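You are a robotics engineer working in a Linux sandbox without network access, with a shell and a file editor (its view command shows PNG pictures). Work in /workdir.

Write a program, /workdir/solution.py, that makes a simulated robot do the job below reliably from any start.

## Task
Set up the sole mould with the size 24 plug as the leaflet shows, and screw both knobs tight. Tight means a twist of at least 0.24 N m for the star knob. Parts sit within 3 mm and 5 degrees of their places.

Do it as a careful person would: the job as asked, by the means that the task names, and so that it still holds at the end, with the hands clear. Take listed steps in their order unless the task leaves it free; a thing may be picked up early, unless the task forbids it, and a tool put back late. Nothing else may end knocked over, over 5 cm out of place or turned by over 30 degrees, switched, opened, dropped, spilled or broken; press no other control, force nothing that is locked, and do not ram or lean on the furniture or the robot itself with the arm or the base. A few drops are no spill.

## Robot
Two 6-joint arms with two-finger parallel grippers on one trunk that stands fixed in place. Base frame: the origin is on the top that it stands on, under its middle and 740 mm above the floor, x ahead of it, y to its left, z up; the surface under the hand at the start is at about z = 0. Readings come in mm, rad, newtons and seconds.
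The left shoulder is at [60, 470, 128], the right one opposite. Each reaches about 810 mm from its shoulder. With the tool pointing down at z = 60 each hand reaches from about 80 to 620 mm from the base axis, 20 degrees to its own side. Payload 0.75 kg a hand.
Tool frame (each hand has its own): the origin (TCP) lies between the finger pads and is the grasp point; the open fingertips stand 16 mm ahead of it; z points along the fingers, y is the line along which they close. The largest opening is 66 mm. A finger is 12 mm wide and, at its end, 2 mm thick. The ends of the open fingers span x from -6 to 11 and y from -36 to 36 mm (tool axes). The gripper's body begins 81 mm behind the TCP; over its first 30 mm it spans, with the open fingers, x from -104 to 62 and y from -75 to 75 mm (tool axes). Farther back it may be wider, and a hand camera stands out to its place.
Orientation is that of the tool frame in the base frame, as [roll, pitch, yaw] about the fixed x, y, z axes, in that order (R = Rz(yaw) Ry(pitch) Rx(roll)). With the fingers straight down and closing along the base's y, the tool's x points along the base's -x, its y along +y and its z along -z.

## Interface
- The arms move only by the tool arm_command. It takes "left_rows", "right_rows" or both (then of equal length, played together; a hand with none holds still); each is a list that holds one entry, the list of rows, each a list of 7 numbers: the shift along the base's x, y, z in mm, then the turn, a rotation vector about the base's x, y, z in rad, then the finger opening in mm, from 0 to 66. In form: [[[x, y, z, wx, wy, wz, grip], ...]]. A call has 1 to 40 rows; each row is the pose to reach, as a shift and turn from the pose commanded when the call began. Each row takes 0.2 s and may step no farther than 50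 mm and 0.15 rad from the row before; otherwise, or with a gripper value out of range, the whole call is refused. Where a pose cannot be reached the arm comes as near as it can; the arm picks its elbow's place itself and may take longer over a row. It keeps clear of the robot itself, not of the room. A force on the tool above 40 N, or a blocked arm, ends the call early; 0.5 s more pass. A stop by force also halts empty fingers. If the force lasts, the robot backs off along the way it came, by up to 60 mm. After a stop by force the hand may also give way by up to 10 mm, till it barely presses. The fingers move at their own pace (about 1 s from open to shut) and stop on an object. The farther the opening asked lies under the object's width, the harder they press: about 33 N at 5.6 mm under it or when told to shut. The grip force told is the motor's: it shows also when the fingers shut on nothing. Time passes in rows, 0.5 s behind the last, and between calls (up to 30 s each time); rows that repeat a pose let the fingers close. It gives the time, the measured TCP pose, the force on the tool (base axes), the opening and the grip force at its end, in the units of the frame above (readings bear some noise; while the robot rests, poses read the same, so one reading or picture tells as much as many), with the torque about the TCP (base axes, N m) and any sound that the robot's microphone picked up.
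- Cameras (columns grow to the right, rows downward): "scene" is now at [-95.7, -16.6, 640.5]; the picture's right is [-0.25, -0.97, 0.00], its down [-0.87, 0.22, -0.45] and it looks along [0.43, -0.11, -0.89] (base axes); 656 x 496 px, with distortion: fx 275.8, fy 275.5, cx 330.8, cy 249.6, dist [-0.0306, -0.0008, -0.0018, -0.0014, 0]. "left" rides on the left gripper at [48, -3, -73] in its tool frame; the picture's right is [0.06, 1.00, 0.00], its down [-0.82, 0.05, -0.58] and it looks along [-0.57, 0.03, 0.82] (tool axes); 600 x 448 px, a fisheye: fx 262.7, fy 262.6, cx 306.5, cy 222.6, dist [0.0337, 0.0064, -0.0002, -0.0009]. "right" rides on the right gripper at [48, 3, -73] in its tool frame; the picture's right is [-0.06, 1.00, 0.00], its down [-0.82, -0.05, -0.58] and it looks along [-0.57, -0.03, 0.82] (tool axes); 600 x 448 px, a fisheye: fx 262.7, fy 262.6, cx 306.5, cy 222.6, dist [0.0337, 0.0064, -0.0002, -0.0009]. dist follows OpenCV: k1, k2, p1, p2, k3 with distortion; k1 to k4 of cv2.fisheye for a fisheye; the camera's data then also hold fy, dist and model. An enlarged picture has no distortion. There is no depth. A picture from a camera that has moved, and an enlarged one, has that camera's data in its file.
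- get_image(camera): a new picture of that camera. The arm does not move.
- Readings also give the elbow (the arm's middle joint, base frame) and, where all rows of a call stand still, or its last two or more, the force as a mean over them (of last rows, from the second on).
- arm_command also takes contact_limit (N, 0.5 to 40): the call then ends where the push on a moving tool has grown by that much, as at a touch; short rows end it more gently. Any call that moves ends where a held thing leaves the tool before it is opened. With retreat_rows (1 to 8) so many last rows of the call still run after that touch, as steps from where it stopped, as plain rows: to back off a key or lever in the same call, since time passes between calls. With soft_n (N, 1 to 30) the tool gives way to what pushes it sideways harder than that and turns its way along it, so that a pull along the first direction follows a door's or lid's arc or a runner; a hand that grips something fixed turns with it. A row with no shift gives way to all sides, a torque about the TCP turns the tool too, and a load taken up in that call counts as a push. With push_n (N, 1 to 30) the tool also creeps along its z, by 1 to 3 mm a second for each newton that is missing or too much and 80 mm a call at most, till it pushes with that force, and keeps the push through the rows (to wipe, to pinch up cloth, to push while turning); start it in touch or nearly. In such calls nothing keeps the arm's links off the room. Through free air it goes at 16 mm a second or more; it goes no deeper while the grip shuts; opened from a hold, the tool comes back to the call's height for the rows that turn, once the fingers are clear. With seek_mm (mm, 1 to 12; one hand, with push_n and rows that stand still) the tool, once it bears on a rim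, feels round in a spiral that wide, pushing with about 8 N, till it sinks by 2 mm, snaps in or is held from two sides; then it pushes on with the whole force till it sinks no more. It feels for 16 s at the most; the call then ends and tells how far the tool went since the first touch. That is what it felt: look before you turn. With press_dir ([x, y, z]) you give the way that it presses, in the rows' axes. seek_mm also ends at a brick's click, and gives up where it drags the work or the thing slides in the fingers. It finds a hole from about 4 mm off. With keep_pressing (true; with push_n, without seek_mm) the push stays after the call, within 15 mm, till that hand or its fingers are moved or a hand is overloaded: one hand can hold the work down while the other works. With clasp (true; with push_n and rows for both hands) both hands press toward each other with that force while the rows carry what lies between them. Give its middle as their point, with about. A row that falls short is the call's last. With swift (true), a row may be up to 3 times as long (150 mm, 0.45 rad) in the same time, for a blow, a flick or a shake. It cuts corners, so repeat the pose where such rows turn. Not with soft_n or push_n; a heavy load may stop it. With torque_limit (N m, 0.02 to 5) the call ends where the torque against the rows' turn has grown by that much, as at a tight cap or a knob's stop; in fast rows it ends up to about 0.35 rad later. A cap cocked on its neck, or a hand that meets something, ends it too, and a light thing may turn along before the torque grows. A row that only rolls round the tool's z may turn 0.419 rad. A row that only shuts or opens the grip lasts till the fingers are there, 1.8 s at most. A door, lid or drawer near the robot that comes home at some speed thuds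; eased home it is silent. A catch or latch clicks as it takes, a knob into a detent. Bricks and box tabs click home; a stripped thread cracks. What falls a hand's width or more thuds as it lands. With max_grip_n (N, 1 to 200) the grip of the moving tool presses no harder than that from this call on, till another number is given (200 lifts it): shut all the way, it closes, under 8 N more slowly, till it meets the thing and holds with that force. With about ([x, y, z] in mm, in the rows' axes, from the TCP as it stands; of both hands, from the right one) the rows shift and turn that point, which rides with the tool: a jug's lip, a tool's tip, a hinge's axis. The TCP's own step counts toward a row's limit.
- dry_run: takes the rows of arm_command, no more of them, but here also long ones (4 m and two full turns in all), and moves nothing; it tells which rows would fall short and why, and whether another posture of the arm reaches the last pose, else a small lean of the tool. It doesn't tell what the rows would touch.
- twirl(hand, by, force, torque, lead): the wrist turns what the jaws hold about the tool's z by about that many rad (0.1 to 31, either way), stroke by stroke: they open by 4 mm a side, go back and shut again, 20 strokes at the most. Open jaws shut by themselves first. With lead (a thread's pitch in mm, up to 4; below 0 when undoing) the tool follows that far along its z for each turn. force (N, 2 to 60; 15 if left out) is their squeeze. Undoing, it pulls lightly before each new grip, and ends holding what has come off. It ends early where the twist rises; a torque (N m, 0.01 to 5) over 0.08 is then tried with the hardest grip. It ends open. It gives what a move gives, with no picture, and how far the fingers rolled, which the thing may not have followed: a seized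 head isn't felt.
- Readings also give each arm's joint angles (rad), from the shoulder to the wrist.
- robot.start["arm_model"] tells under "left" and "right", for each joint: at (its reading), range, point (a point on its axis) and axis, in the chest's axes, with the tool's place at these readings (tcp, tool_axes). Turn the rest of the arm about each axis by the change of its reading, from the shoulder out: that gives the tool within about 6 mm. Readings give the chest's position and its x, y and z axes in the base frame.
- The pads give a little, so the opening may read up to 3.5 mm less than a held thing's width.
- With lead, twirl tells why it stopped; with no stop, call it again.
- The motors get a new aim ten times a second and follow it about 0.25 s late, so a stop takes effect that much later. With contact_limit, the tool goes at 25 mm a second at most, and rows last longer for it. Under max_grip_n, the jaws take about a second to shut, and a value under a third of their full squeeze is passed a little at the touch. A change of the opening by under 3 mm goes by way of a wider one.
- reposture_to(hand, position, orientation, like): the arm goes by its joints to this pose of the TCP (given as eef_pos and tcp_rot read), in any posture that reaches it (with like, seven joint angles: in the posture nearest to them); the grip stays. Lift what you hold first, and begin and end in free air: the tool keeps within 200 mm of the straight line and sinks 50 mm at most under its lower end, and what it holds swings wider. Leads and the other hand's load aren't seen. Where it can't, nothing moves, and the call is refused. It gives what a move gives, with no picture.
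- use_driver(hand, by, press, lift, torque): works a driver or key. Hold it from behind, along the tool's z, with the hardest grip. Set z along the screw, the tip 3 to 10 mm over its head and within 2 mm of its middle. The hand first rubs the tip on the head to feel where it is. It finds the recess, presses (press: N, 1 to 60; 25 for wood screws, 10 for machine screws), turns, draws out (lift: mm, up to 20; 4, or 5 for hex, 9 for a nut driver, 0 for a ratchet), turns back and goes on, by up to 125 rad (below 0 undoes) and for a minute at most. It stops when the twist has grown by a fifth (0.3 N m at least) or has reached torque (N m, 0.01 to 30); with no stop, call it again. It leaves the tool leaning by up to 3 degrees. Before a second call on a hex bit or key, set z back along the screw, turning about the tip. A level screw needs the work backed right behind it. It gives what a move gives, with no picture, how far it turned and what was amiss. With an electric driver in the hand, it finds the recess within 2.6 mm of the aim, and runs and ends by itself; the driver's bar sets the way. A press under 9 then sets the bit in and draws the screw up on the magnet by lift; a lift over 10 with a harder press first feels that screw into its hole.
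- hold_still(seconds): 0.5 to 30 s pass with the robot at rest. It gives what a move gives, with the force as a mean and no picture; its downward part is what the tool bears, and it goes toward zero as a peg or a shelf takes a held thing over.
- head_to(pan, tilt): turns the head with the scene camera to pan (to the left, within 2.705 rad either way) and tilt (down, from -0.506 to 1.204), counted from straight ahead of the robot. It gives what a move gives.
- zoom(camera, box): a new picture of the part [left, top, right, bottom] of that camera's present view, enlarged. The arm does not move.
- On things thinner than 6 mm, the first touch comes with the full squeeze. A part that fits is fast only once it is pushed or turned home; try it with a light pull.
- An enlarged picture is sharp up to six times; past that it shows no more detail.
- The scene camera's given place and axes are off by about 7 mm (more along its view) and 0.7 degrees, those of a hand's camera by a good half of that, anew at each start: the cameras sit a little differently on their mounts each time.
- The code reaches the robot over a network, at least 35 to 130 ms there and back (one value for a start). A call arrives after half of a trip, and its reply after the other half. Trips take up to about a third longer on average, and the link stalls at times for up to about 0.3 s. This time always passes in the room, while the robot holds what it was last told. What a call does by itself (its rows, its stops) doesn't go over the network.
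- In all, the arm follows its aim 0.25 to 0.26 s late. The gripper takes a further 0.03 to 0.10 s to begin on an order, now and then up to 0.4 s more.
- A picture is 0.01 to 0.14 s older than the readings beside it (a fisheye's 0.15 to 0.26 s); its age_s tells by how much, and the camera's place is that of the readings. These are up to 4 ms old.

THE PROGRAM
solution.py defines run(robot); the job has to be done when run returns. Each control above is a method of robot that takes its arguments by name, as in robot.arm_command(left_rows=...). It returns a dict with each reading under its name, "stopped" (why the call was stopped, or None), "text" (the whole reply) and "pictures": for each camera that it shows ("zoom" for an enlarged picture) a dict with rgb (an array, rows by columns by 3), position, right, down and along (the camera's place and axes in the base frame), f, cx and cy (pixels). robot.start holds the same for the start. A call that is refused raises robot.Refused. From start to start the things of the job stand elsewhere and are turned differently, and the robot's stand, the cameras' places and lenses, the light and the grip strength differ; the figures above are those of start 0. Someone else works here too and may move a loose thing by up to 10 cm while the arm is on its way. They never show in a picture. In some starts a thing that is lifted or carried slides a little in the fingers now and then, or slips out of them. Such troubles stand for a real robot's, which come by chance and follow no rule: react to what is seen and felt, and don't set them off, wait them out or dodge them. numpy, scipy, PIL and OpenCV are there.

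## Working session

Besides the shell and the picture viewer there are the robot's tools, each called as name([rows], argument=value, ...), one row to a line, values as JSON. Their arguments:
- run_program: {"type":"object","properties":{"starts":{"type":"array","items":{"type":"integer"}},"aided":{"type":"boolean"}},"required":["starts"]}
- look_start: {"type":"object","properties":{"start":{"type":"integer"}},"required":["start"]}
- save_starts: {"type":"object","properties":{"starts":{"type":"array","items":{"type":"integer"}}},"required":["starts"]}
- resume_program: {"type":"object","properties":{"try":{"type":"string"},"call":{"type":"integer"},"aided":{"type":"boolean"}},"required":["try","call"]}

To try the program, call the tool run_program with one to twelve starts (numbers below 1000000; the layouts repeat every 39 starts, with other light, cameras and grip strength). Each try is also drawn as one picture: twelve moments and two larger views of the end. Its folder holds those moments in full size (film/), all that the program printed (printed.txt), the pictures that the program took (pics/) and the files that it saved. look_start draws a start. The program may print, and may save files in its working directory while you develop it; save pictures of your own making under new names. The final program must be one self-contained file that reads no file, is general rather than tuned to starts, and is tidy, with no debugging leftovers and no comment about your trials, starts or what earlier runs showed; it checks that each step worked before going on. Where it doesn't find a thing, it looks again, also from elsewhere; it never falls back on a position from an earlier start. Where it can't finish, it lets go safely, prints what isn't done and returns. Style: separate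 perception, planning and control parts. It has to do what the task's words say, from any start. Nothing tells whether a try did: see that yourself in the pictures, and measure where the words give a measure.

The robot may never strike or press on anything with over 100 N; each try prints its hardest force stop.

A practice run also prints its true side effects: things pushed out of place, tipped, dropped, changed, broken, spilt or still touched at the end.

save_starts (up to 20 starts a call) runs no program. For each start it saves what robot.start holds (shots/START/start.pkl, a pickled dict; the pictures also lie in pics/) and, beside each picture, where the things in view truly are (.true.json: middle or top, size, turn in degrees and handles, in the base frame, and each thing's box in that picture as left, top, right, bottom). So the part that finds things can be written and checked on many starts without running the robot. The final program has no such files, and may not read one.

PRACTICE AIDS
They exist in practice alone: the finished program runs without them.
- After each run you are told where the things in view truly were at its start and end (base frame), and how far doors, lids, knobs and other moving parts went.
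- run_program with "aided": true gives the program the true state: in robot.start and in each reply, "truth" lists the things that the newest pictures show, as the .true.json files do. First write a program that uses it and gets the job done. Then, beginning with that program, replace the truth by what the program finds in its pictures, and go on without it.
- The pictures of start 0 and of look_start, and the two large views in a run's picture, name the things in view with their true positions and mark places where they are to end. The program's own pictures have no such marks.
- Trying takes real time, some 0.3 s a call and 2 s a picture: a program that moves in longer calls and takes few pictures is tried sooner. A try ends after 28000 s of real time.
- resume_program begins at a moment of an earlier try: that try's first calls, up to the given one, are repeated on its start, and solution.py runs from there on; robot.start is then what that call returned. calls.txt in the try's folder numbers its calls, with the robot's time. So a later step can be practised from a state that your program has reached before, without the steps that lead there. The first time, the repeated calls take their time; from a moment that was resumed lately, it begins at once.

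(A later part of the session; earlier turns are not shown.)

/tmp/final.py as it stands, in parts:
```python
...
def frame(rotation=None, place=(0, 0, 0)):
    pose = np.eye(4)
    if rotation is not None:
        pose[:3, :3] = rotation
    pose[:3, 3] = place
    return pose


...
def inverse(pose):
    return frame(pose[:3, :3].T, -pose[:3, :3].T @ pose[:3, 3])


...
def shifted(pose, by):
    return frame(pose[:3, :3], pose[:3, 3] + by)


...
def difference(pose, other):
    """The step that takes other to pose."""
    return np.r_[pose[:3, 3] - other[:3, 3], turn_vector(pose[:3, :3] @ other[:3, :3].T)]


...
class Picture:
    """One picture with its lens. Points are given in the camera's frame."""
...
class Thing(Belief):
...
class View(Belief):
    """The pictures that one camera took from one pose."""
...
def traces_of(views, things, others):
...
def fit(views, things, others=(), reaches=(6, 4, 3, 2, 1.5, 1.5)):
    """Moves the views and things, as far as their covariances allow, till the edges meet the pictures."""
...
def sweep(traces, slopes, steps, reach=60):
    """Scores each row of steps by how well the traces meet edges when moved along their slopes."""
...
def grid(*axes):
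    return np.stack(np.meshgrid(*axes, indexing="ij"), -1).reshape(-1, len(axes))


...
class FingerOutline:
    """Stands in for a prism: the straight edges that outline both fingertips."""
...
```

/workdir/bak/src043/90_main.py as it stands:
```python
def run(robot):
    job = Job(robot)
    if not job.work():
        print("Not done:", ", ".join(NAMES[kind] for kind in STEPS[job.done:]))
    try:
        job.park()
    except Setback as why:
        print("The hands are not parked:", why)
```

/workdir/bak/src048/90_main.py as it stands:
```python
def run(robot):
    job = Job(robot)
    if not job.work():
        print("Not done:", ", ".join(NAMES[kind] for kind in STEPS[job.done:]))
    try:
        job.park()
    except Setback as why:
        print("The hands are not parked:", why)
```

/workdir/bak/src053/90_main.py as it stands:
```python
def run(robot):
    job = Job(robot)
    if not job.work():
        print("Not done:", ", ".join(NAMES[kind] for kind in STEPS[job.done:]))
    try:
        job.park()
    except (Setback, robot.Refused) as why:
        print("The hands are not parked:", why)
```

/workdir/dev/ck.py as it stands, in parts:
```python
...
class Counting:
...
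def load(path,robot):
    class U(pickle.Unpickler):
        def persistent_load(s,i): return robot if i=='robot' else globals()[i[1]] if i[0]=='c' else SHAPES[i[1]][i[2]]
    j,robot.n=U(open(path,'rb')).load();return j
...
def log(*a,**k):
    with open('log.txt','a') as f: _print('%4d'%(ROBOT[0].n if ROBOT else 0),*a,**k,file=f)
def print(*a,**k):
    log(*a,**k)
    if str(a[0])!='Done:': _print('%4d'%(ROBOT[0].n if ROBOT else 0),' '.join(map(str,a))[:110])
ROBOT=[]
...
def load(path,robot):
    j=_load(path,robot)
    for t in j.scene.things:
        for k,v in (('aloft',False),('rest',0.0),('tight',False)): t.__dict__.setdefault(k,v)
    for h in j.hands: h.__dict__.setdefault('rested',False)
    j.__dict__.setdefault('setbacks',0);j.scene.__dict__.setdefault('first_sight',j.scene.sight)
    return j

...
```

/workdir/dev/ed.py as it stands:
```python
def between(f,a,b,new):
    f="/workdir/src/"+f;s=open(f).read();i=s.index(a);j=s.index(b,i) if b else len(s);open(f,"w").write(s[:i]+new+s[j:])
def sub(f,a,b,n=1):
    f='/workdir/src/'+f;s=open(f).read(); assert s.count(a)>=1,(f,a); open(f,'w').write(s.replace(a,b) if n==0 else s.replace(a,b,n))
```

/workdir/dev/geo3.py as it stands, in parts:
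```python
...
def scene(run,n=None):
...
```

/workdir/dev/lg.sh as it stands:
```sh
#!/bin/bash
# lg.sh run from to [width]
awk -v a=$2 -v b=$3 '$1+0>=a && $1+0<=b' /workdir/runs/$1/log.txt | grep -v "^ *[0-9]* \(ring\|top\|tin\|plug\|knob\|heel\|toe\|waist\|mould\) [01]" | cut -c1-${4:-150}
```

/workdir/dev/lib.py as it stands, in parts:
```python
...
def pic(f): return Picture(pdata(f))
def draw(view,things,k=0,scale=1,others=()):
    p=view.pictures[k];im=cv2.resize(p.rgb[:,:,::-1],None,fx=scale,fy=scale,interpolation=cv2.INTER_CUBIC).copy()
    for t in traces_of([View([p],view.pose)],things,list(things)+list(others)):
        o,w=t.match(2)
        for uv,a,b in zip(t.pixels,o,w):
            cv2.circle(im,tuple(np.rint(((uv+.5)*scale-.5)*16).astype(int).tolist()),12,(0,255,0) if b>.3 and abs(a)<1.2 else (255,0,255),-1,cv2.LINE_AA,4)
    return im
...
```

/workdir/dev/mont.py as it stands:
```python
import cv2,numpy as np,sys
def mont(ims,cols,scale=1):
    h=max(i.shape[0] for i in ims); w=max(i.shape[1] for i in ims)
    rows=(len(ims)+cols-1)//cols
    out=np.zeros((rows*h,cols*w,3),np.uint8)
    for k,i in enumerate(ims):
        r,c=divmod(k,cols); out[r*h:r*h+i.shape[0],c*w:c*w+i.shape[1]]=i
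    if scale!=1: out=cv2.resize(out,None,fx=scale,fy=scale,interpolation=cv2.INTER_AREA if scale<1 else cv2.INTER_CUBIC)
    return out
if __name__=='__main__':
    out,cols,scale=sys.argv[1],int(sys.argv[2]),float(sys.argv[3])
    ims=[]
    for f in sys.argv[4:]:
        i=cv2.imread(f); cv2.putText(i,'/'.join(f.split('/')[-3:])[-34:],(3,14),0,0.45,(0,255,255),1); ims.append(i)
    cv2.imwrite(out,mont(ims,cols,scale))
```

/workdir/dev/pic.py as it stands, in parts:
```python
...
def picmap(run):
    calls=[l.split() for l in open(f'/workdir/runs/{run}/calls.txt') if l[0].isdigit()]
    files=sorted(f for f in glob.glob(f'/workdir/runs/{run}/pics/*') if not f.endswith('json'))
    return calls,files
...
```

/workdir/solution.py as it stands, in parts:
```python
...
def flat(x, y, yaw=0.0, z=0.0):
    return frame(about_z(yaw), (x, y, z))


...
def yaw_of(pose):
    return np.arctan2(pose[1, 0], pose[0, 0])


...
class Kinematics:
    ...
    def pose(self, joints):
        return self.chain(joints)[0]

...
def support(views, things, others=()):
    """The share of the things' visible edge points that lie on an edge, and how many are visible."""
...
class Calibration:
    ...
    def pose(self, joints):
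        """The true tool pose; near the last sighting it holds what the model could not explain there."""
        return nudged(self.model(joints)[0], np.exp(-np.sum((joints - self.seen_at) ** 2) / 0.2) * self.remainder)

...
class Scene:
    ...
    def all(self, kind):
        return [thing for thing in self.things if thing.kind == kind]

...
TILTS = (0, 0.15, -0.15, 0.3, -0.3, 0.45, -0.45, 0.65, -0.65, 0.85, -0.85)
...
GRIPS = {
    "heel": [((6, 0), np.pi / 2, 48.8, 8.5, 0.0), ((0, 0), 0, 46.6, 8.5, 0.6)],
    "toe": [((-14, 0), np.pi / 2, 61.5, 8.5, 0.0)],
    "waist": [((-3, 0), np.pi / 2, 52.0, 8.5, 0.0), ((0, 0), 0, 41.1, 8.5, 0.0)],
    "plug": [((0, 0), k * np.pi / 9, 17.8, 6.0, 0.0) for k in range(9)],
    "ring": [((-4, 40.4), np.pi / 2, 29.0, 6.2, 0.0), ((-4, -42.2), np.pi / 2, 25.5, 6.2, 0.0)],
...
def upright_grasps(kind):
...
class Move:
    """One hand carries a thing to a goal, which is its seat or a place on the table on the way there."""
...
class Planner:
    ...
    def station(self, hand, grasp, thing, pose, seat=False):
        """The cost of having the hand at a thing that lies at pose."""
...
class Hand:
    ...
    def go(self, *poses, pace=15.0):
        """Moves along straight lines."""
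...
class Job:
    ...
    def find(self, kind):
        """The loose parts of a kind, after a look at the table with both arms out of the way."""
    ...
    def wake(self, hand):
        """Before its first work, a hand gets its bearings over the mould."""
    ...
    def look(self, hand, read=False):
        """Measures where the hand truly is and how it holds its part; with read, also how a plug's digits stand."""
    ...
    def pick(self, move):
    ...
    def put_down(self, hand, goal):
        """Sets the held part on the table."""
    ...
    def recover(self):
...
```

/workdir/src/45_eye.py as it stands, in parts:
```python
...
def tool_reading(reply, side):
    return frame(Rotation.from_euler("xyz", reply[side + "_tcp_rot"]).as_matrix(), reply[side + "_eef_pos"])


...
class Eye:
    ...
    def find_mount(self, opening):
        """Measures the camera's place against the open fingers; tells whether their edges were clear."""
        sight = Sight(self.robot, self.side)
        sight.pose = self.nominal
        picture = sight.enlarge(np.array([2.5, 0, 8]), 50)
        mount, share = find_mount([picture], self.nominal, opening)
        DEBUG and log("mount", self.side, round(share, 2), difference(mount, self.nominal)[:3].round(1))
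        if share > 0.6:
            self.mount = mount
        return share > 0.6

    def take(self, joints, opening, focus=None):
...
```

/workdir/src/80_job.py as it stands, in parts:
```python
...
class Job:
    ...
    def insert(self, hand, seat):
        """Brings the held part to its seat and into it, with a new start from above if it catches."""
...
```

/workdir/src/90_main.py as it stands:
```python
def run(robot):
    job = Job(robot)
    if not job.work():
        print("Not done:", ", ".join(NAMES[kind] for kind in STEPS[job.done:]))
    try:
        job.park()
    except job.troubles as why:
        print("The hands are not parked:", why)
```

```bash
cd /workdir; for s in 41 42 44 45 46 48 49 52; do echo "== $s"; grep -h -B30 RECHECK runs/054_start$s/log.txt | grep stroke | tail -1 | cut -c1-140;  grep -h -A30 RECHECK runs/054_start$s/log.txt | grep "stroke\|from\|tight\|RECHECK ." | cut -c1-140; done; grep -h mount runs/054_start39/log.txt | head -8; grep -h "mount" runs/05[34]*/log.txt | awk '{print $4}' | sort | uniq -c | tr '\n' ' '; grep -l EXC runs/054*/log.txt
```

```text
== 41
 860   stroke False [ 0.   -0.24  0.24  0.27  0.35  0.44  0.4   0.48  0.47] 34.3 1.2
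 886   stroke False [ 0.   -0.37  0.08  0.39  0.3   0.39  0.43  0.39  0.49  0.44] 33.6 -1.6
 886   from 0.6 turned 0.26
 889   tight at 0.5847681364254669
== 42
 875   stroke False [ 0.   -0.19  0.23  0.28  0.33  0.45  0.38  0.5   0.45] 34.4 -1.1
 897   stroke False [ 0.   -0.49 -0.02  0.38  0.55  0.54] 34.2 0.1
 897   from 0.3 turned 0.10
 900   tight at 0.167626989388296
== 44
 791   stroke False [ 0.   -0.22  0.2   0.25  0.3   0.39  0.47  0.44] 34.3 0.6
 815   stroke False [ 0.   -0.45  0.01  0.42  0.4   0.65  0.71] 34.3 0.5
 815   from 0.1 turned 0.08
 818   tight at -0.22599254796281798
== 45
 851   stroke False [ 0.   -0.24  0.09  0.27  0.31  0.42  0.43] 34.2 0.9
 873   stroke False [ 0.   -0.52 -0.09  0.27  0.59  0.55] 34.2 -1.1
 873   from 0.2 turned 0.09
 876   tight at 0.10530718002976158
== 46
 735   stroke False [ 0.   -0.26  0.13  0.28  0.34  0.41  0.44  0.41  0.54  0.46] 34.2 -0.7
 757   stroke False [ 0.   -0.53 -0.12  0.31  0.64  0.63] 34.2 0.0
 757   from -0.1 turned 0.08
 760   tight at 0.032772543808810894
== 48
 994   stroke False [ 0.   -0.22  0.17  0.27  0.34  0.35  0.45  0.49] 34.3 -4.3
1016   stroke False [ 0.   -0.55 -0.1   0.34  0.64  0.61] 34.3 -2.6
1016   from 0.3 turned 0.09
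1019   tight at -0.10543769007472292
== 49
 858   stroke False [ 0.   -0.2   0.21  0.25  0.33  0.39  0.47  0.45] 34.4 -2.2
 882   stroke False [ 0.   -0.43 -0.06  0.42  0.4   0.51  0.48] 34.0 2.0
 882   from 0.2 turned 0.10
 885   tight at 0.4930970856078005
== 52
 708   stroke False [ 0.   -0.23  0.18  0.34  0.37  0.42  0.48  0.45] 34.3 -0.6
 734   stroke False [ 0.   -0.38 -0.09  0.41  0.35  0.29  0.34  0.44  0.45] 33.7 1.2
 734   from 0.2 turned 0.26
 737   tight at 0.23086501963391726
  24 mount right 0.4 [-8.7 -6.1  2.5]
  28 mount right 0.53 [-12.9  -1.8  10.5]
  32 mount right 0.54 [-13.   -1.7  10.9]
  55 mount right 0.39 [-9.8 -5.8 -0.3]
  59 mount right 0.55 [-13.1  -1.6  11.1]
  63 mount right 0.55 [-13.3  -1.4  11.6]
  86 mount right 0.54 [-13.   -1.7  10.6]
  90 mount right 0.54 [-13.   -1.7  10.7]
      1 0.39       1 0.4       2 0.53      11 0.54       7 0.55       2 0.56       1 0.66       2 0.92       3 0.95       4 0.96      14 0.97      14 0.98       8 0.99      48 stopped 
```

```bash
cd /workdir; dev/lg.sh 054_start47 270 410 150 | grep -v "settle\|{" | head -90
```

```text
 277   at [-0.4  0.7  0.3  0.2  0.1 -0.1]
 278   gripped 16.4 17.8 23.5
 281   held 0.97 [-0.2 -0.3  0.7  0.   1.5  0. ]
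 281     TRUE size  [ 108. -282.   65.] mine-true [-3.3  3.2 -0.2] yaw -7.0 -7.0
 285   held 0.97 [-0.  -0.  -0.3  0.6 -2.4 -0. ]
 285     TRUE size  [364. -61.  91.] mine-true [-3.   2.4 -0.4] yaw -91.0 -90.4
 289   held 0.9 [-0.   0.2  0.1 -0.3  2.6  0. ]
 289     TRUE size  [365. -59.  49.] mine-true [-2.5  2.  -0.3] yaw -90.0 -90.4
 294   held 0.9 [-0.1 -0.1  0.7  0.1  0.1 -0. ]
 294     TRUE size  [364. -61.  43.] mine-true [-2.3  2.4 -0.9] yaw -90.0 -90.1
 294   hover [ 1.  -1.1 -2.6 -0.3  0.   0.1] [ 1.  2. -2.  0.  7.  1.]
 298   hover [-0.2  0.1 -0.5 -0.2  0.1  0.1] [1. 0. 0. 1. 4. 2.]
 303   held 0.9 [ 0.  -0.1  0.   0.2  0.3 -0. ]
 303     TRUE size  [363. -60.  47.] mine-true [-2.   1.9 -1.7] yaw -90.0 -90.2
 303   hover [ 0.2 -0.5  0.6 -0.1  0.2  0.1] [ 1.  1. -1.  1.  4.  3.]
 308   held 0.85 [-1.8 -0.2  1.9  0.9 -3.  -0. ]
 308     TRUE size  [363. -60.  38.] mine-true [-1.2  2.2 -3.3] yaw -91.0 -90.6
 308   rim 15.7 low 8.8 high 9.7 [ 1.4 -0.3  9.2 -0.9 -2.8 -0.3] 1.8
 310   down [ 1.  -1.9  7.7 -0.2 -0.2 -0.6] -1.4
 315   plug turned by -1.7
 315 Done: size 24 plug
 315 CHECKPOINT ck4 315 348.6 real 452
 320 MOVE ring left 0.74 w 25.5 slant 0.30 rest 0.0 True [355. 340.   0.] (np.float64(0.0), array([362., -68.]))
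 333   at [-0.4 -1.5  0.5  0.1  0.2 -0.2]
 334   gripped 26.2 25.5 22.9
 337   held 0.89 [ 5.  -0.6  1.8  1.   8.6 -3.2]
 337     TRUE ring  [345. 342.  63.] mine-true [-1.2  2.8 -0.3] yaw -29.0 -29.7
 341   held 0.82 [ 2.  -0.1  0.4  0.3  4.1 -1.3]
 341     TRUE ring  [360. -56. 113.] mine-true [-2.7  2.3 -0. ] yaw -89.0 -89.6
 344   held 0.86 [ 5.9 -0.6  1.4  1.8  8.  -4.5]
 344     TRUE ring  [366. -66.  83.] mine-true [-3.   2.6  0.1] yaw -87.0 -87.1
 344 Setback: the ring plate does not go in
 345 While letting go: the left arm was stopped: stopped in row 4 (left hand): the held thing left the tool; the commanded pose is now the measured on
 361 aloft ring [(0.93, np.float64(0.67), array([382., -65.,  34.])), (0.93, np.float64(0.42), array([386., -66.,  29.])), (0.57, np.float64(0.4), arr
 367   inspect ring 0.95
 367   sits ring 0.1 39.2 [10.   4.9 19.6 -9.4  2.5  6.8]
 370 MOVE ring right 0.15 w 25.5 slant 0.05 rest 0.0 True [372. -63.  45.] (np.float64(0.0), array([362., -68.]))
 374   inspect ring 0.94
 377   inspect ring 0.95
 383   at [-0.8  0.5  0.3 -0.3  0.3 -0.3]
 384   gripped 26.2 25.5 22.5
 385 Setback: the right arm was stopped: stopped in row 6 (right hand): the held thing left the tool; the commanded pose is now the measured one
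 401 aloft ring [(0.94, np.float64(0.64), array([385., -67.,  30.])), (0.94, np.float64(0.46), array([389., -69.,  26.])), (0.6, np.float64(0.42), arr
 403   ROUTE tight -2.1618768814329314
 406   inspect ring 0.57
 406   sits ring -29.3 -28.6 [ -29.6 -465.   -28.9    0.2    0.1  -67.8]
 408   ROUTE tight -1.9387168130325563
 409 Setback: the ring plate is out of reach
```

```bash
cd /workdir; dev/lg.sh 054_start51 285 450 130 | grep -v "settle\|{\|aloft" | head -60; echo; dev/lg.sh 054_start53 280 335 130 | grep -v "settle\|{" | head -30; for d in runs/05[34]_start*; do echo -n "$d "; grep -A12 "MOVE ring" $d/log.txt | grep -m2 "MOVE\|gripped" | awk '/MOVE/{printf "%s w %s slant %s ",$4,$7,$9} /gripped/{printf "F %s ",$5}'; awk '/MOVE ring/{f=1} /Done: ring|Setback/{if(f&&/Setback/)printf "SB "; if(/Done/)f=0} f&&/ held /{gsub(/[][]/," ");printf "%s ",$8}' $d/log.txt | cut -c1-90; echo; done
```

```text
 285   plug turned by -2.0
 285 Done: size 24 plug
 285 CHECKPOINT ck4 285 304.2 real 376
 290 MOVE ring left 0.0 w 25.5 slant 0.00 rest 0.0 True [318. 427.  -0.] (np.float64(0.0), array([359.,  31.]))
 303   at [ 0.1 -0.8  0.   0.   0.1  0.1]
 304   gripped 26.2 25.5 20.3
 307   held 0.93 [ 4.5 -0.4  2.6  1.4  8.7 -3.4]
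 307     TRUE ring  [320. 423.  64.] mine-true [-2.6  1.4 -0. ] yaw 27.0 26.8
 311   held 0.88 [ 1.8  0.1  0.6  0.3  3.8 -1.1]
 311     TRUE ring  [360.  37. 118.] mine-true [-5.7  1.8 -0.1] yaw -89.0 -89.7
 314   held 0.88 [ 1.5 -0.   0.3  0.5  3.1 -1. ]
 314     TRUE ring  [364.  34.  86.] mine-true [-5.3  0.9 -0.3] yaw -89.0 -89.7
 320   held 0.82 [ 1.8 -0.1  0.5  0.4  3.9 -1.2]
 320     TRUE ring  [364.  32.  78.] mine-true [-5.6  1.3 -0.4] yaw -89.0 -89.7
 320   hover [-0.8  2.6 -5.1  4.3  0.7  0.9] [ 1. -4. -1. -4.  2.  2.]
 325   hover [-1.4  1.2 -2.   0.2  0.2  0.1] [ 0. -4. -4. -4.  2.  1.]
 331   held 0.9 [ 2.1 -0.3  0.8  0.8  4.  -1.3]
 331     TRUE ring  [366.  31.  83.] mine-true [-6.3  1.5 -0.1] yaw -89.0 -89.2
 331   hover [0.5 1.7 0.1 3.9 0.6 1.4] [ 0. -3. -4. -3.  3. -0.]
 332 Setback: the left arm was stopped: stopped (left hand): the held thing left the tool; the commanded pose is now the measured 
 354   inspect ring 0.93
 354   sits ring 3.8 37.2 [ 6.7  2.4 20.5  5.9  6.8 -4.3]
 357 MOVE ring left 0.21 w 25.5 slant 0.13 rest 0.0 True [366.  34.  46.] (np.float64(0.0), array([359.,  31.]))
 361   inspect ring 0.96
 364   inspect ring 0.96
 370   at [ 0.2 -0.3  0.4 -0.1  0.1 -0.2]
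 371   gripped 26.2 25.5 21.1
 372 Setback: the left arm was stopped: stopped in row 6 (left hand): the held thing left the tool; the commanded pose is now the 
 393   inspect ring 0.87
 393   sits ring 3.3 37.5 [ 8.5  3.1 20.4  7.   5.  -5.4]
 395 MOVE ring left 0.19 w 25.5 slant 0.10 rest 0.0 True [368.  34.  46.] (np.float64(0.0), array([359.,  31.]))
 399   inspect ring 0.88
 402   inspect ring 0.91
 408   at [0.2 0.4 0.6 0.2 0.2 0. ]
 409   gripped 26.5 25.5 21.8
 410 Setback: the left arm was stopped: stopped in row 6 (left hand): the held thing left the tool; the commanded pose is now the 
 431   inspect ring 0.87
 431   sits ring 3.2 37.5 [ 9.4  3.3 20.4  7.   5.1 -5.9]
 433 MOVE ring left 0.38 w 25.5 slant 0.21 rest 0.0 True [368.  35.  46.] (np.float64(0.0), array([359.,  31.]))
 437   inspect ring 0.93
 440   inspect ring 0.9
 446   at [ 0.1  0.2 -0.8 -0.1  0.2  0.3]
 447   gripped 26.5 25.5 20.8
 448 Setback: the left arm was stopped: stopped in row 7 (left hand): the held thing left the tool; the commanded pose is now the 

 280   down [-0.6 -0.8  8.3 -0.3  0.4 -0.3] 6.6
 285   refind toe 0.95 [-0.2 -0.6 -0.   0.  -0.  -2.3]
 285   plug turned by 0.3
 285 Done: size 24 plug
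 285 CHECKPOINT ck4 285 308.5 real 394
 291 MOVE ring left 0.53 w 25.5 slant 0.30 rest 0.0 True [406. 183.   0.] (np.float64(0.0), array([363., -72.]))
 304   at [-0.6 -0.3  0.6  0.1 -0.1 -0.2]
 305   gripped 26.2 25.5 21.8
 308   held 0.88 [ -7.4   0.5   2.7  -1.7 -13.1  -4.8]
 308     TRUE ring  [424. 186.  58.] mine-true [-0.2 -2.6 -0.5] yaw 179.0 178.7
 311 Setback: the left arm was stopped: stopped in row 17 (left hand): the held thing left the tool; the commanded pose is now the
 327 aloft ring [(0.58, np.float64(0.41), array([375., -30.,  32.])), (0.58, np.float64(0.37), array([375., -30.,  31.])), (0.52, 
 332   inspect ring 0.57
 332   sits ring -29.4 -29.2 [  70.3 -293.8  -29.3    0.1   -0.   171. ]
 334 Setback: the ring plate is out of reach
runs/053_start22 left w 29.0 slant 0.00 F 32.8 -0.4 -0. -0. 0.1 0.2 -0.2 -0.1 -0.1 -0.1 -0.1 

runs/053_start23 left w 25.5 slant 0.30 F 33.2 -0.3 -0.1 -0. -0.1 -0.2 -0.2 -2.7 -0.8 

runs/053_start28 left w 25.5 slant 0.30 F 33.6 0.2 0.6 -0.3 0.3 0.4 0.1 1.3 

runs/053_start32 left w 25.5 slant 0.00 F 20.3 SB stopped 0.2 0. 0. 0.1 0.1 0. 0.2 

runs/053_start34 left w 25.5 slant 0.30 F 25.2 SB stopped SB stopped 6.6 SB stopped 7. 3.9 1.1 2. 2.8 0.7 0.2 1.2 0. 

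runs/053_start35 left w 25.5 slant 0.15 F 23.9 -0.4 0.2 -0.1 0.3 0.3 0.1 0.1 

runs/053_start36 left w 25.5 slant 0.00 F 26.4 0.1 0. 0. 0.1 0.1 0.1 2. -0.8 

runs/053_start37 left w 25.5 slant 0.30 F 26.0 0.1 2.8 0.1 0.4 0.8 0.2 1.2 0.9 

runs/053_start38 left w 29.0 slant 0.45 F 27.3 -1.3 -0.2 -0.1 -0.2 -0.4 -0.3 -1. -2.1 -0.2 

runs/053_start40 left w 25.5 slant 0.30 F 33.6 -0.3 0.3 0. 0.1 0.2 0.2 0.1 0.1 1.1 1.1 

runs/053_start43 left w 25.5 slant 0.00 F 27.4 0.3 4.9 0. 0.2 2.5 0.2 0.2 1.4 

runs/053_start50 left w 25.5 slant 0.00 F 33.0 -0.6 SB stopped -0.5 0.2 -0.2 0.1 0.1 0.1 0.1 

runs/054_start39 
runs/054_start41 left w 25.5 slant 0.30 F 26.9 0.5 0.2 0.2 0.2 1.3 0.3 0.3 0.2 0.8 

runs/054_start42 left w 25.5 slant 0.00 F 33.0 -0. 0.5 -0.1 0. 0.2 0.1 1.8 

runs/054_start44 left w 29.0 slant 0.15 F 33.0 -0.4 11.4 0.1 0.4 0.8 0.4 0. 

runs/054_start45 left w 25.5 slant 0.00 F 32.9 -0.2 -0.1 0.1 0.1 0.1 0. 1.2 

runs/054_start46 left w 25.5 slant 0.00 F 32.8 -0.5 -0.1 0.1 0.1 0. 0. -0. 

runs/054_start47 left w 25.5 slant 0.30 F 22.9 8.6 4.1 8. SB was SB stopped SB SB SB SB SB stopped SB stopped 

runs/054_start48 left w 25.5 slant 0.30 F 33.6 0. SB -0.6 -0.1 -0. -0.1 -0.2 -0.1 -0.1 -0.2 -0.4 

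runs/054_start49 left w 25.5 slant 0.30 left w 25.5 slant 0.30 SB -0. 0.2 0.1 0.1 0.2 0.1 0.2 

runs/054_start51 left w 25.5 slant 0.00 F 20.3 8.7 3.8 3.1 3.9 4. SB stopped SB stopped SB stopped SB stopped SB stopped SB stopped SB st

runs/054_start52 left w 29.0 slant 0.45 F 20.8 8.4 0.1 0. 0.1 0.2 0.1 0. 

runs/054_start53 left w 25.5 slant 0.30 F 21.8 -13.1 SB stopped SB SB SB SB SB SB SB 
```

View /workdir/runs/054_start51/film.png

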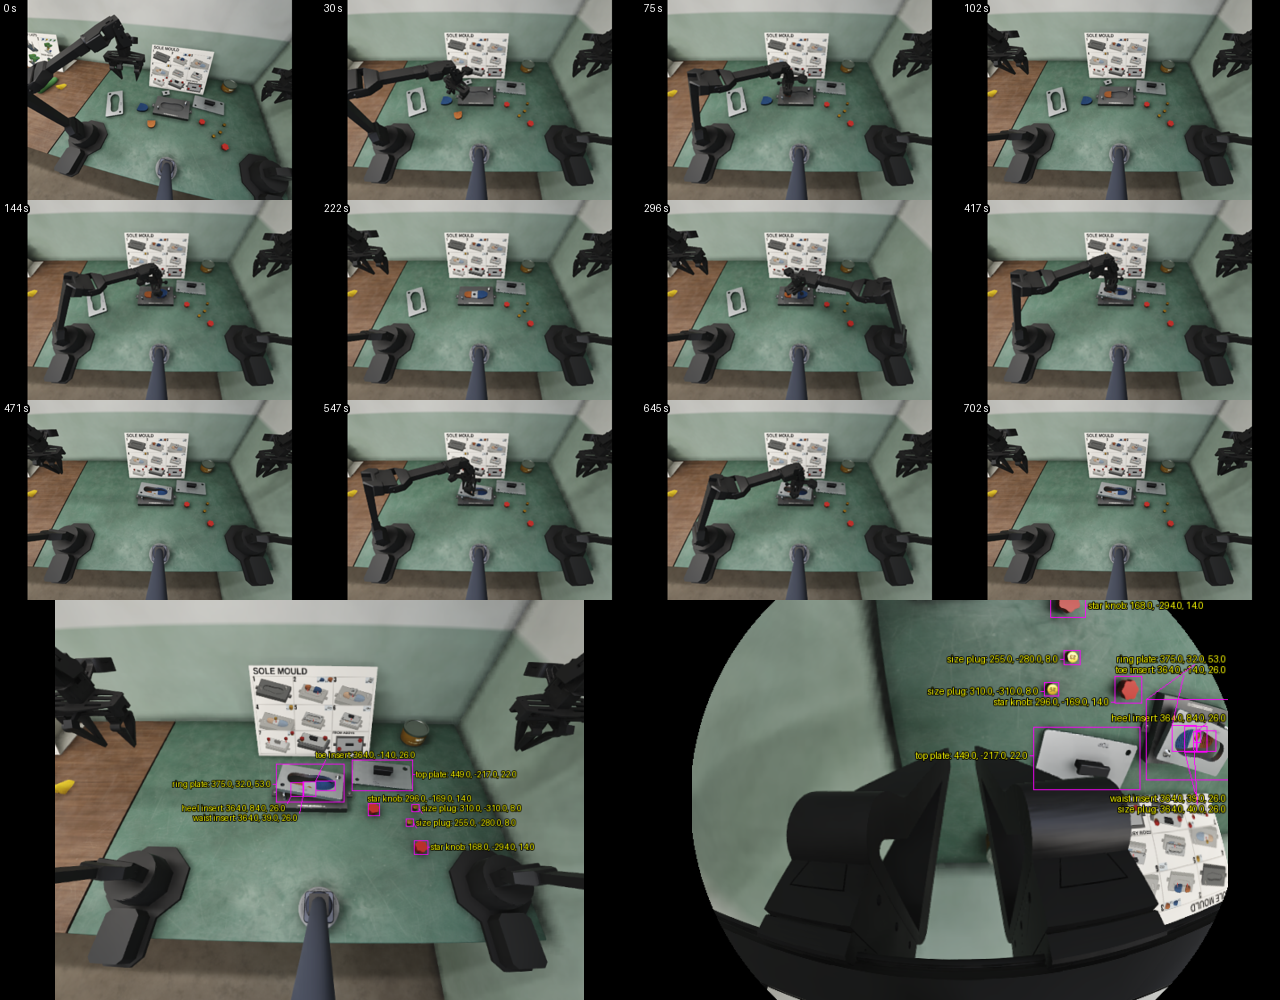

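```bash
cd /workdir; ls runs/054_start39/pics | head -30; cat dev/pic.py dev/off.py | head -60
```

```text
000_left.json
000_left.png
000_right.json
000_right.png
000_scene.json
000_scene.png
008_scene.json
008_scene.png
009_zoom.json
009_zoom.png
010_zoom.json
010_zoom.png
012_zoom.json
012_zoom.png
013_zoom.json
013_zoom.png
015_zoom.json
015_zoom.png
016_zoom.json
016_zoom.png
018_zoom.json
018_zoom.png
019_zoom.json
019_zoom.png
020_zoom.json
020_zoom.png
021_zoom.json
021_zoom.png
022_zoom.json
022_zoom.png
import sys,glob,os
def picmap(run):
    calls=[l.split() for l in open(f'/workdir/runs/{run}/calls.txt') if l[0].isdigit()]
    files=sorted(f for f in glob.glob(f'/workdir/runs/{run}/pics/*') if not f.endswith('json'))
    return calls,files
if __name__=='__main__':
    c,f=picmap(sys.argv[1]);n=[x[0] for x in c if x[3] in('get_image','zoom')]
    print(len(n),len(f))
    f=f[len(f)-len(n):]
    for k in sys.argv[2:]: print(k,f[n.index(k)])
from lib import *
exec(open('/workdir/src/90_main.py').read());exec(open('/workdir/dev/ck.py').read());log=print=_print
cv2.setNumThreads(1)
class R:
    Refused=KeyError
    def dry_run(s,**k): return {'text':'every row'}
def offline(path): return load('/workdir/runs/'+path+'.pkl',R())
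```

```bash
cd /workdir; cat dev/lib.py dev/crop.py; python3 dev/pic.py 054_start39 23 24 27 28 31 32; cat runs/054_start39/pics/000_right.json; echo;  cat runs/054_start41/pics/000_right.json
```

```text
import glob,sys,json,pickle,os
for f in sorted(glob.glob('/workdir/src/*.py')): exec(compile(open(f).read(),f,'exec'),globals())
sys.path.insert(0,'/workdir/dev')
from mont import mont
np.set_printoptions(precision=2,suppress=True,linewidth=170)
def pdata(f):
    p=json.load(open(f.replace('.png','.json'))); p['rgb']=cv2.imread(f)[:,:,::-1].copy(); return p
def pic(f): return Picture(pdata(f))
def draw(view,things,k=0,scale=1,others=()):
    p=view.pictures[k];im=cv2.resize(p.rgb[:,:,::-1],None,fx=scale,fy=scale,interpolation=cv2.INTER_CUBIC).copy()
    for t in traces_of([View([p],view.pose)],things,list(things)+list(others)):
        o,w=t.match(2)
        for uv,a,b in zip(t.pixels,o,w):
            cv2.circle(im,tuple(np.rint(((uv+.5)*scale-.5)*16).astype(int).tolist()),12,(0,255,0) if b>.3 and abs(a)<1.2 else (255,0,255),-1,cv2.LINE_AA,4)
    return im
KIND={'heel':'heel','toe':'toe','waist':'waist','size':'plug','star':'knob','ring':'ring','top':'top'}
def truths(th): return [(KIND[t['name'].split()[0]],flat(*t['centre'][:2],np.radians(t['yaw']))) for t in th if t['name'].split()[0] in KIND]
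def mould_truth(th):
    pl=sorted([t['centre'] for t in th if t['name']=='size plug' and t['yaw']==-90]);return flat(pl[0][0]+110,pl[0][1]+310,-np.pi/2)
import sys,cv2;sys.path.insert(0,'/workdir/dev')
from pic import picmap
from mont import mont
# out cols scale x0 y0 x1 y1 run:call ...
out,cols,sc=sys.argv[1],int(sys.argv[2]),float(sys.argv[3]);x0,y0,x1,y1=map(int,sys.argv[4:8]);ims=[]
for a in sys.argv[8:]:
    r,k=a.split(':');c,f=picmap(r);n=[x[0] for x in c if x[3] in('get_image','zoom')];f=f[len(f)-len(n):] if len(f)>=len(n) else ['']*(len(n)-len(f))+f
    i=cv2.resize(cv2.imread(f[n.index(k)])[y0:y1,x0:x1],None,fx=sc,fy=sc,interpolation=cv2.INTER_CUBIC if sc>1 else cv2.INTER_AREA);cv2.putText(i,a,(3,14),0,0.45,(0,255,255),1);ims.append(i)
cv2.imwrite(out,mont(ims,cols))
145 148
23 /workdir/runs/054_start39/pics/028_right.png
24 /workdir/runs/054_start39/pics/029_zoom.png
27 /workdir/runs/054_start39/pics/032_right.png
28 /workdir/runs/054_start39/pics/033_zoom.png
31 /workdir/runs/054_start39/pics/037_right.png
32 /workdir/runs/054_start39/pics/038_zoom.png
{"position": [293.1, -91.0, 327.5], "right": [0.0553, 0.9984, -0.0119], "down": [0.8239, -0.0388, 0.5654], "along": [0.5641, -0.0411, -0.8248], "f": 262.7, "cx": 306.5, "cy": 222.6, "fy": 262.6, "dist": [0.0337, 0.0064, -0.0002, -0.0009], "model": "fisheye", "age_s": 0.244}
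{"position": [296.1, -78.6, 306.2], "right": [0.0545, 0.9984, -0.0142], "down": [0.8216, -0.0367, 0.5688], "along": [0.5674, -0.0426, -0.8223], "f": 262.7, "cx": 306.5, "cy": 222.6, "fy": 262.6, "dist": [0.0337, 0.0064, -0.0002, -0.0009], "model": "fisheye", "age_s": 0.193}
```

```bash
cd /workdir; export OMP_NUM_THREADS=1 OPENBLAS_NUM_THREADS=1; cat > dev/t14.py <<'EOF'
from lib import *
P='/workdir/runs/054_start39/pics/'
st=pickle.load(open('/workdir/shots/0/start.pkl','rb'))
nominal=inverse(tool_reading(st,'right'))@Picture(st['pictures']['right']).reported
ims=[]
for w,z in (('028_right','029_zoom'),('032_right','033_zoom')):
    p=pic(P+z+'.png');wide=pic(P+w+'.png')
    print(p.size,p.focal,p.centre,(inverse(wide.reported)@p.reported).round(3))
    m,s=find_mount([p],nominal,65.9);print(difference(m,nominal),s)
    f=Thing('plug',frame());f.shape=[FingerOutline(65.9)]
    ims.append(draw(View([p],m),[f],scale=640/p.size[0]));ims.append(draw(View([p],nominal),[f],scale=640/p.size[0]))
cv2.imwrite('/workdir/tmp/a.png',mont(ims,2))
EOF
cd dev; python3 t14.py
```

```text
[600 600] [437.6 437.6] [305.  367.3] [[ 1.  0. -0.  0.]
 [-0.  1. -0.  0.]
 [ 0.  0.  1.  0.]
 [ 0.  0.  0.  1.]]
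[-7.47 -6.26 -0.54  0.    0.   -0.  ] 0.40616619347760485
[600 600] [437.6 437.6] [305.  367.3] [[ 1.   -0.    0.    0.  ]
 [-0.    1.   -0.   -0.06]
 [ 0.   -0.    1.    0.08]
 [ 0.    0.    0.    1.  ]]
[-11.65  -2.82   8.73  -0.     0.    -0.  ] 0.4300408965811536
```

View /workdir/tmp/a.png

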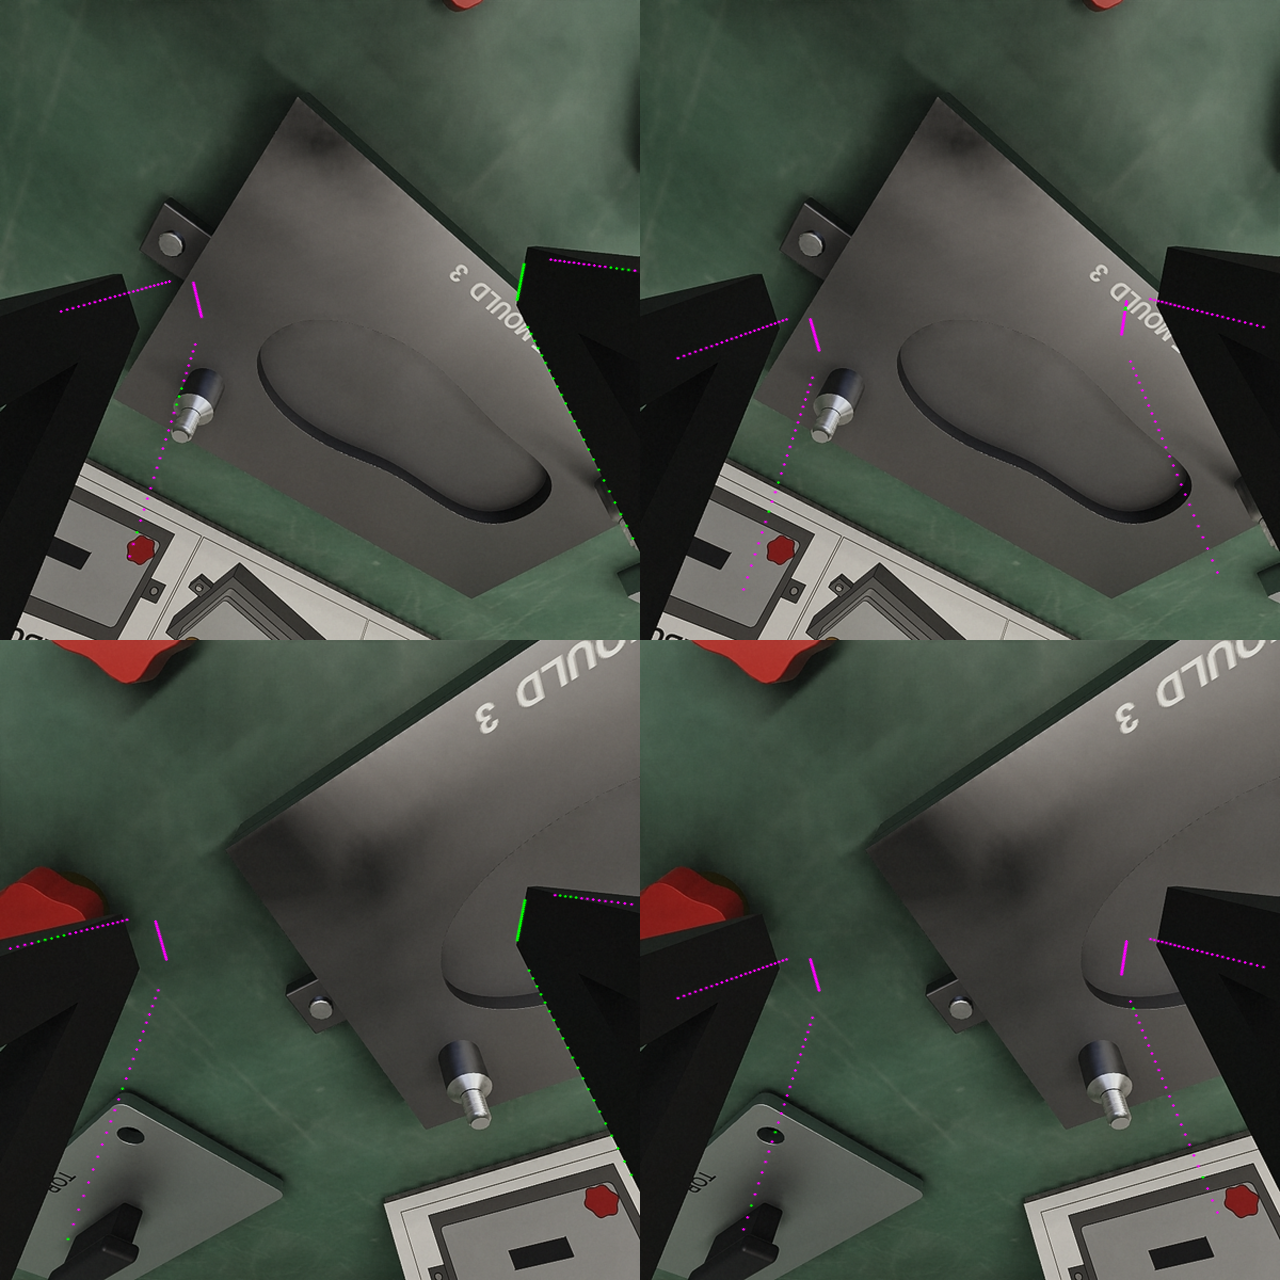

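```bash
cd /workdir; export OMP_NUM_THREADS=1 OPENBLAS_NUM_THREADS=1; cat > /tmp/e.py <<'EOF'
import sys; sys.path.insert(0,'/workdir/dev')
from ed import *
between('35_fingers.py','    view = View(pictures, nominal, spread)','    fit([view], [fingers])','''
    def search(pose, size):
        traces = traces_of([View(pictures, pose)], [fingers], ())
        across = np.arange(-12, 12.1, 0.6)
        steps = size * grid(across, across, np.arange(-5, 5.1, 1.0)) @ axes.T
        score = sweep(traces, [trace.by_view[..., :3] for trace in traces], steps, reach=120)
        return score.max(), shifted(pose, steps[score.argmax()])

    rough = [search(shifted(nominal, depth * axes[:, 2]), 1.0) for depth in range(-30, 31, 10)]
    view = View(pictures, search(max(rough, key=lambda result: result[0])[1], 0.4)[1], spread)
''')
EOF
python3 /tmp/e.py
cat > dev/t14.py <<'EOF'
from lib import *
from pic import picmap
import time
st=pickle.load(open('/workdir/shots/0/start.pkl','rb'))
for d in sorted(glob.glob('/workdir/runs/05[34]_*')):
    run=os.path.basename(d);c,f=picmap(run);n=[x[0] for x in c if x[3] in('get_image','zoom')];f=f[len(f)-len(n):]
    for l in [l.split() for l in open(d+'/log.txt') if ' mount ' in l][:3]:
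        side=l[2];nominal=inverse(tool_reading(st,side))@Picture(st['pictures'][side]).reported
        t=time.time();m,s=find_mount([pic(f[n.index(l[0])])],nominal,65.9)
        print(run[4:],side[0],' '.join(l[3:]),'->',round(s,2),difference(m,nominal)[:3].round(1),(difference(m,nominal)[:3]@nominal[:3,:3]).round(0),'%.1fs'%(time.time()-t))
EOF
cd dev; python3 t14.py
```

```text
start22 r 0.92 [-2.9 -2.4 -2. ] -> 0.93 [-3.7 -2.6 -1.8] [-2.  4.  1.] 0.5s
start22 l 0.98 [ 3.4 0.7 -4.7] -> 0.98 [ 2.4  0.7 -4.4] [ 1.  1. -5.] 0.3s
start23 l 0.98 [-1.5 -1.8 2.4] -> 0.98 [-1.4  0.3  2.5] [ 0. -0.  3.] 0.3s
start23 r 0.98 [-5.4 2.5 1.9] -> 0.98 [-5.8  3.   1.9] [3. 3. 5.] 0.3s
start28 r 0.98 [ 1.6 -0.5 -4. ] -> 0.98 [ 1.3  0.3 -4. ] [ 0.  1. -4.] 0.4s
start28 l 0.98 [ 0.8 -2.8 -3.8] -> 0.98 [ 0.7 -0.5 -3.8] [-1.  2. -4.] 0.5s
start32 l 0.97 [0.9 0.1 0.7] -> 0.97 [-0.1  1.8  0.5] [ 2. -0.  1.] 0.4s
start32 r 0.97 [2.8 2.1 0.2] -> 0.96 [ 2.4  2.8 -0.2] [ 3. -2. -2.] 0.4s
start34 l 0.96 [-3. 0.7 8.3] -> 0.97 [-3.7  2.9  8.5] [ 3. -2.  9.] 0.5s
start34 r 0.98 [-1.6 0.6 0.4] -> 0.99 [-2.2  1.4  0.9] [2. 1. 2.] 0.4s
start35 l 0.98 [-0.3 0.6 -0.1] -> 0.99 [-1.3  1.2  0.2] [1. 1. 1.] 0.4s
start35 r 0.98 [ 0.5 0.1 -6.4] -> 0.98 [ 0.   0.5 -6.3] [ 0.  4. -5.] 0.5s
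start36 l 0.99 [-4.4 1.7 1.3] -> 0.99 [-3.7  3.5  1.4] [3. 2. 3.] 0.4s
start36 r 0.98 [-2.7 1.6 7.5] -> 0.98 [-2.4  2.2  7.4] [ 2. -2.  7.] 0.4s
start37 r 0.95 [-6.7 -1.8 6.1] -> 0.95 [-6.9 -1.4  6.4] [-1.  2.  9.] 0.3s
start37 l 0.97 [-5.6 -1.2 -2.1] -> 0.97 [-5.6 -0.6 -2.1] [-1.  6.  1.] 0.4s
start38 l 0.97 [-4.6 -0.9 -0.2] -> 0.98 [-5.9  0.9 -0. ] [1. 5. 3.] 0.3s
start38 r 0.99 [-1.5 0.4 -2.9] -> 0.51 [  4.3   0.3 -38.2] [  0.  18. -34.] 0.3s
start40 r 0.97 [-5.1 0.9 3.7] -> 0.97 [-4.8  0.9  3.4] [1. 2. 6.] 0.3s
start40 l 0.96 [-6.8 0.1 5.1] -> 0.96 [-6.4  0.4  4.9] [0. 2. 8.] 0.5s
start43 l 0.97 [-0.6 -1.8 4.9] -> 0.98 [-2.3 -0.9  5.2] [-1. -1.  6.] 0.5s
start43 r 0.98 [-7.3 1. -0.7] -> 0.98 [-7.   1.2  0.1] [2. 6. 4.] 0.5s
start50 l 0.98 [0. 0.7 6.5] -> 0.98 [-0.4  0.4  6.4] [ 0. -3.  6.] 0.5s
start50 r 0.97 [0.6 5.7 1.6] -> 0.97 [0.5 5.6 1.5] [ 6. -2.  1.] 0.4s
start39 r 0.4 [-8.7 -6.1 2.5] -> 0.96 [-14.5   0.6  15.1] [ 1.  3. 21.] 0.3s
start39 r 0.53 [-12.9 -1.8 10.5] -> 0.96 [-14.5   0.5  15.1] [ 1.  3. 21.] 0.3s
start39 r 0.54 [-13. -1.7 10.9] -> 0.96 [-14.5   0.5  15.1] [ 1.  3. 21.] 0.5s
start41 l 0.98 [-3.5 -0.3 -3. ] -> 0.98 [-3.5 -0.1 -2.6] [-0.  4. -0.] 0.4s
start41 r 0.66 [-5.3 2.6 1. ] -> 0.97 [-6.  2.  5.] [2. 2. 7.] 0.4s
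start42 r 0.99 [ 2.4 -1.8 -0.4] -> 0.99 [ 2.5 -1.  -0.5] [-1. -2. -2.] 0.4s
start42 l 0.98 [-3.2 -2.1 1.6] -> 0.98 [-2.9  0.4  1.6] [0. 1. 3.] 0.3s
start44 l 0.98 [ 1.7 2.7 -3. ] -> 0.98 [ 2.   4.8 -2.6] [ 5.  0. -3.] 0.3s
start44 r 0.95 [-4. -2. 2.7] -> 0.96 [-4.  -1.3  3. ] [-1.  2.  5.] 0.3s
start45 l 0.99 [ 2.4 -0.8 -5.4] -> 0.99 [ 1.4 -0.4 -5.4] [-0.  2. -5.] 0.2s
start45 r 0.97 [-5.2 1. -1.4] -> 0.97 [-5.7  1.4 -1.3] [2. 5. 2.] 0.4s
start46 l 0.97 [-5.6 -1.1 8.4] -> 0.97 [-6.3  0.5  8.3] [ 0.  0. 10.] 0.5s
start46 r 0.96 [-3.4 0. -3.1] -> 0.96 [-4.1  0.8 -3.3] [ 1.  5. -0.] 0.5s
start47 r 0.96 [-2.5 -3. -4.8] -> 0.96 [-3.3 -2.3 -4.5] [-2.  5. -2.] 0.5s
start47 l 0.97 [ 0.2 0. -6.1] -> 0.98 [-1.1  1.9 -5.7] [ 2.  4. -4.] 0.5s
start48 l 0.97 [-1.7 2.8 -1.9] -> 0.98 [-3.   3.2 -1.5] [3. 3. 1.] 0.4s
start48 r 0.92 [-0.7 0.4 5.4] -> 0.48 [8.7 4.3 1.2] [ 4. -8. -4.] 0.5s
start49 l 0.99 [-1.1 -2.3 7.2] -> 0.99 [-2.5 -0.7  6.9] [-1. -2.  7.] 0.4s
start49 r 0.99 [ 1.7 -3.6 -4.5] -> 0.99 [ 1.4 -2.9 -4.3] [-3.  1. -4.] 0.4s
start51 l 0.99 [ 0.8 -1. 0.8] -> 0.99 [ 0.8 -0.5  0.8] [-0. -1.  0.] 0.4s
start51 r 0.97 [ 3.3 3. -13.2] -> 0.97 [  0.8   2.9 -10.4] [ 3.  5. -9.] 0.4s
start52 r 0.97 [ 2.2 -2.9 2.2] -> 0.98 [ 1.6 -2.4  2.4] [-2. -3.  1.] 0.4s
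start52 l 0.99 [ 2.7 -2.8 -10. ] -> 0.99 [ 1.5 -1.1 -9.5] [-1.  4. -9.] 0.3s
start53 l 0.97 [-3.7 -0.4 5.3] -> 0.98 [-3.1  1.5  5.3] [ 1. -0.  6.] 0.3s
start53 r 0.95 [-0.1 2.3 -5.4] -> 0.96 [-0.4  3.  -5.2] [ 3.  3. -4.] 0.3s
```

```bash
cd /workdir; export OMP_NUM_THREADS=1 OPENBLAS_NUM_THREADS=1; cat > /tmp/e.py <<'EOF'
import sys; sys.path.insert(0,'/workdir/dev')
from ed import *
between('35_fingers.py','''
    def search(pose, size):''','','''    across, results = np.arange(-12, 12.1, 0.6), []
    for depth in range(-30, 31, 6):
        view = View(pictures, shifted(nominal, depth * axes[:, 2]), spread)
        for size in (1.0, 0.4):
            traces = traces_of([view], [fingers], ())
            steps = size * grid(across, across, np.arange(-4, 4.1, 1.0)) @ axes.T
            score = sweep(traces, [trace.by_view[..., :3] for trace in traces], steps, reach=120)
            view.pose = shifted(view.pose, steps[score.argmax()])
        fit([view], [fingers])
        results.append((view.pose, support([view], [fingers])[0]))
    return max(results, key=lambda result: result[1])


''')
sub('45_eye.py','''        if share > 0.6:
            self.mount = mount
        return share > 0.6
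''','''        if share > 0.78:
            self.mount = mount
        return self.mount is not None
''')
EOF
python3 /tmp/e.py; cd dev; python3 t14.py | sed 's/.*->//' | awk '{printf "%s ",$1} END{print $NF}'; cd ..
cat > dev/exp_ring.py <<'EOF'

def run(robot):
    robot=Counting(robot);ROBOT.append(robot);j=Job(robot)
    ring=j.find('ring')[0];hand=j.hands[0];j.wake(hand)
    def tilt(): 
        d=difference(inverse(hand.held.pose),hand.grasp.tool);return (-d[3:]*57).round(1)
    first=True
    for x,y,w,h in [(2,-42.6,24.7,6.2),(6,-42.9,24.2,6.2),(-1,-42.4,25.2,6.2),(2,40.9,28.2,6.2),(6,41.3,27.4,6.2),(-2,40.6,28.8,6.2),(-4,-42.2,25.5,2.0),(2,-42.6,24.7,2.0)]:
      GRIPS['ring']=[((x,y),np.pi/2,w,h,0)];gs=list(upright_grasps('ring'))
      for flip in (0,1):
        try:
            ring=j.scene.all('ring')[0]
            cand=[(j.planner.station(hand,g,ring,ring.pose),k,g) for k,g in enumerate(gs[flip*len(TILTS):][:5])]
            c,k,g=min(cand,key=lambda e:e[0])
            if c==np.inf: log('no',x,y,flip);continue
            j.pick(Move(0,ring,hand,g,None,False));a=tilt();F=hand.reply['left_gripper_force'];p=hand.pose
            for _ in range(2): hand.go(shifted(p,(-30,-20,50)),shifted(p,(0,0,20)),pace=25)
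            j.look(hand);b=tilt()
            print('x',x,'y',y,'h',h,'flip',flip,'tilt',TILTS[k],'F',F,a,b)
            goal=hand.pose@hand.held.pose;j.put_down(hand,flat(*goal[:2,3],yaw_of(goal)))
        except Setback as e:
            print('x',x,'y',y,'h',h,'flip',flip,str(e)[:70]);j.recover();j.find('ring')
EOF
dev/build.sh dev/ck.py dev/exp_ring.py; python3 -c "exec(open('solution.py').read())"
```

```text
0.93 0.98 0.98 0.98 0.98 0.98 0.97 0.96 0.97 0.99 0.99 0.98 0.99 0.98 0.95 0.97 0.98 0.5 0.97 0.96 0.98 0.98 0.98 0.97 0.96 0.96 0.96 0.98 0.97 0.99 0.98 0.98 0.96 0.99 0.97 0.97 0.96 0.96 0.98 0.98 0.52 0.99 0.99 0.99 0.97 0.98 0.99 0.98 0.96 0.9s
```

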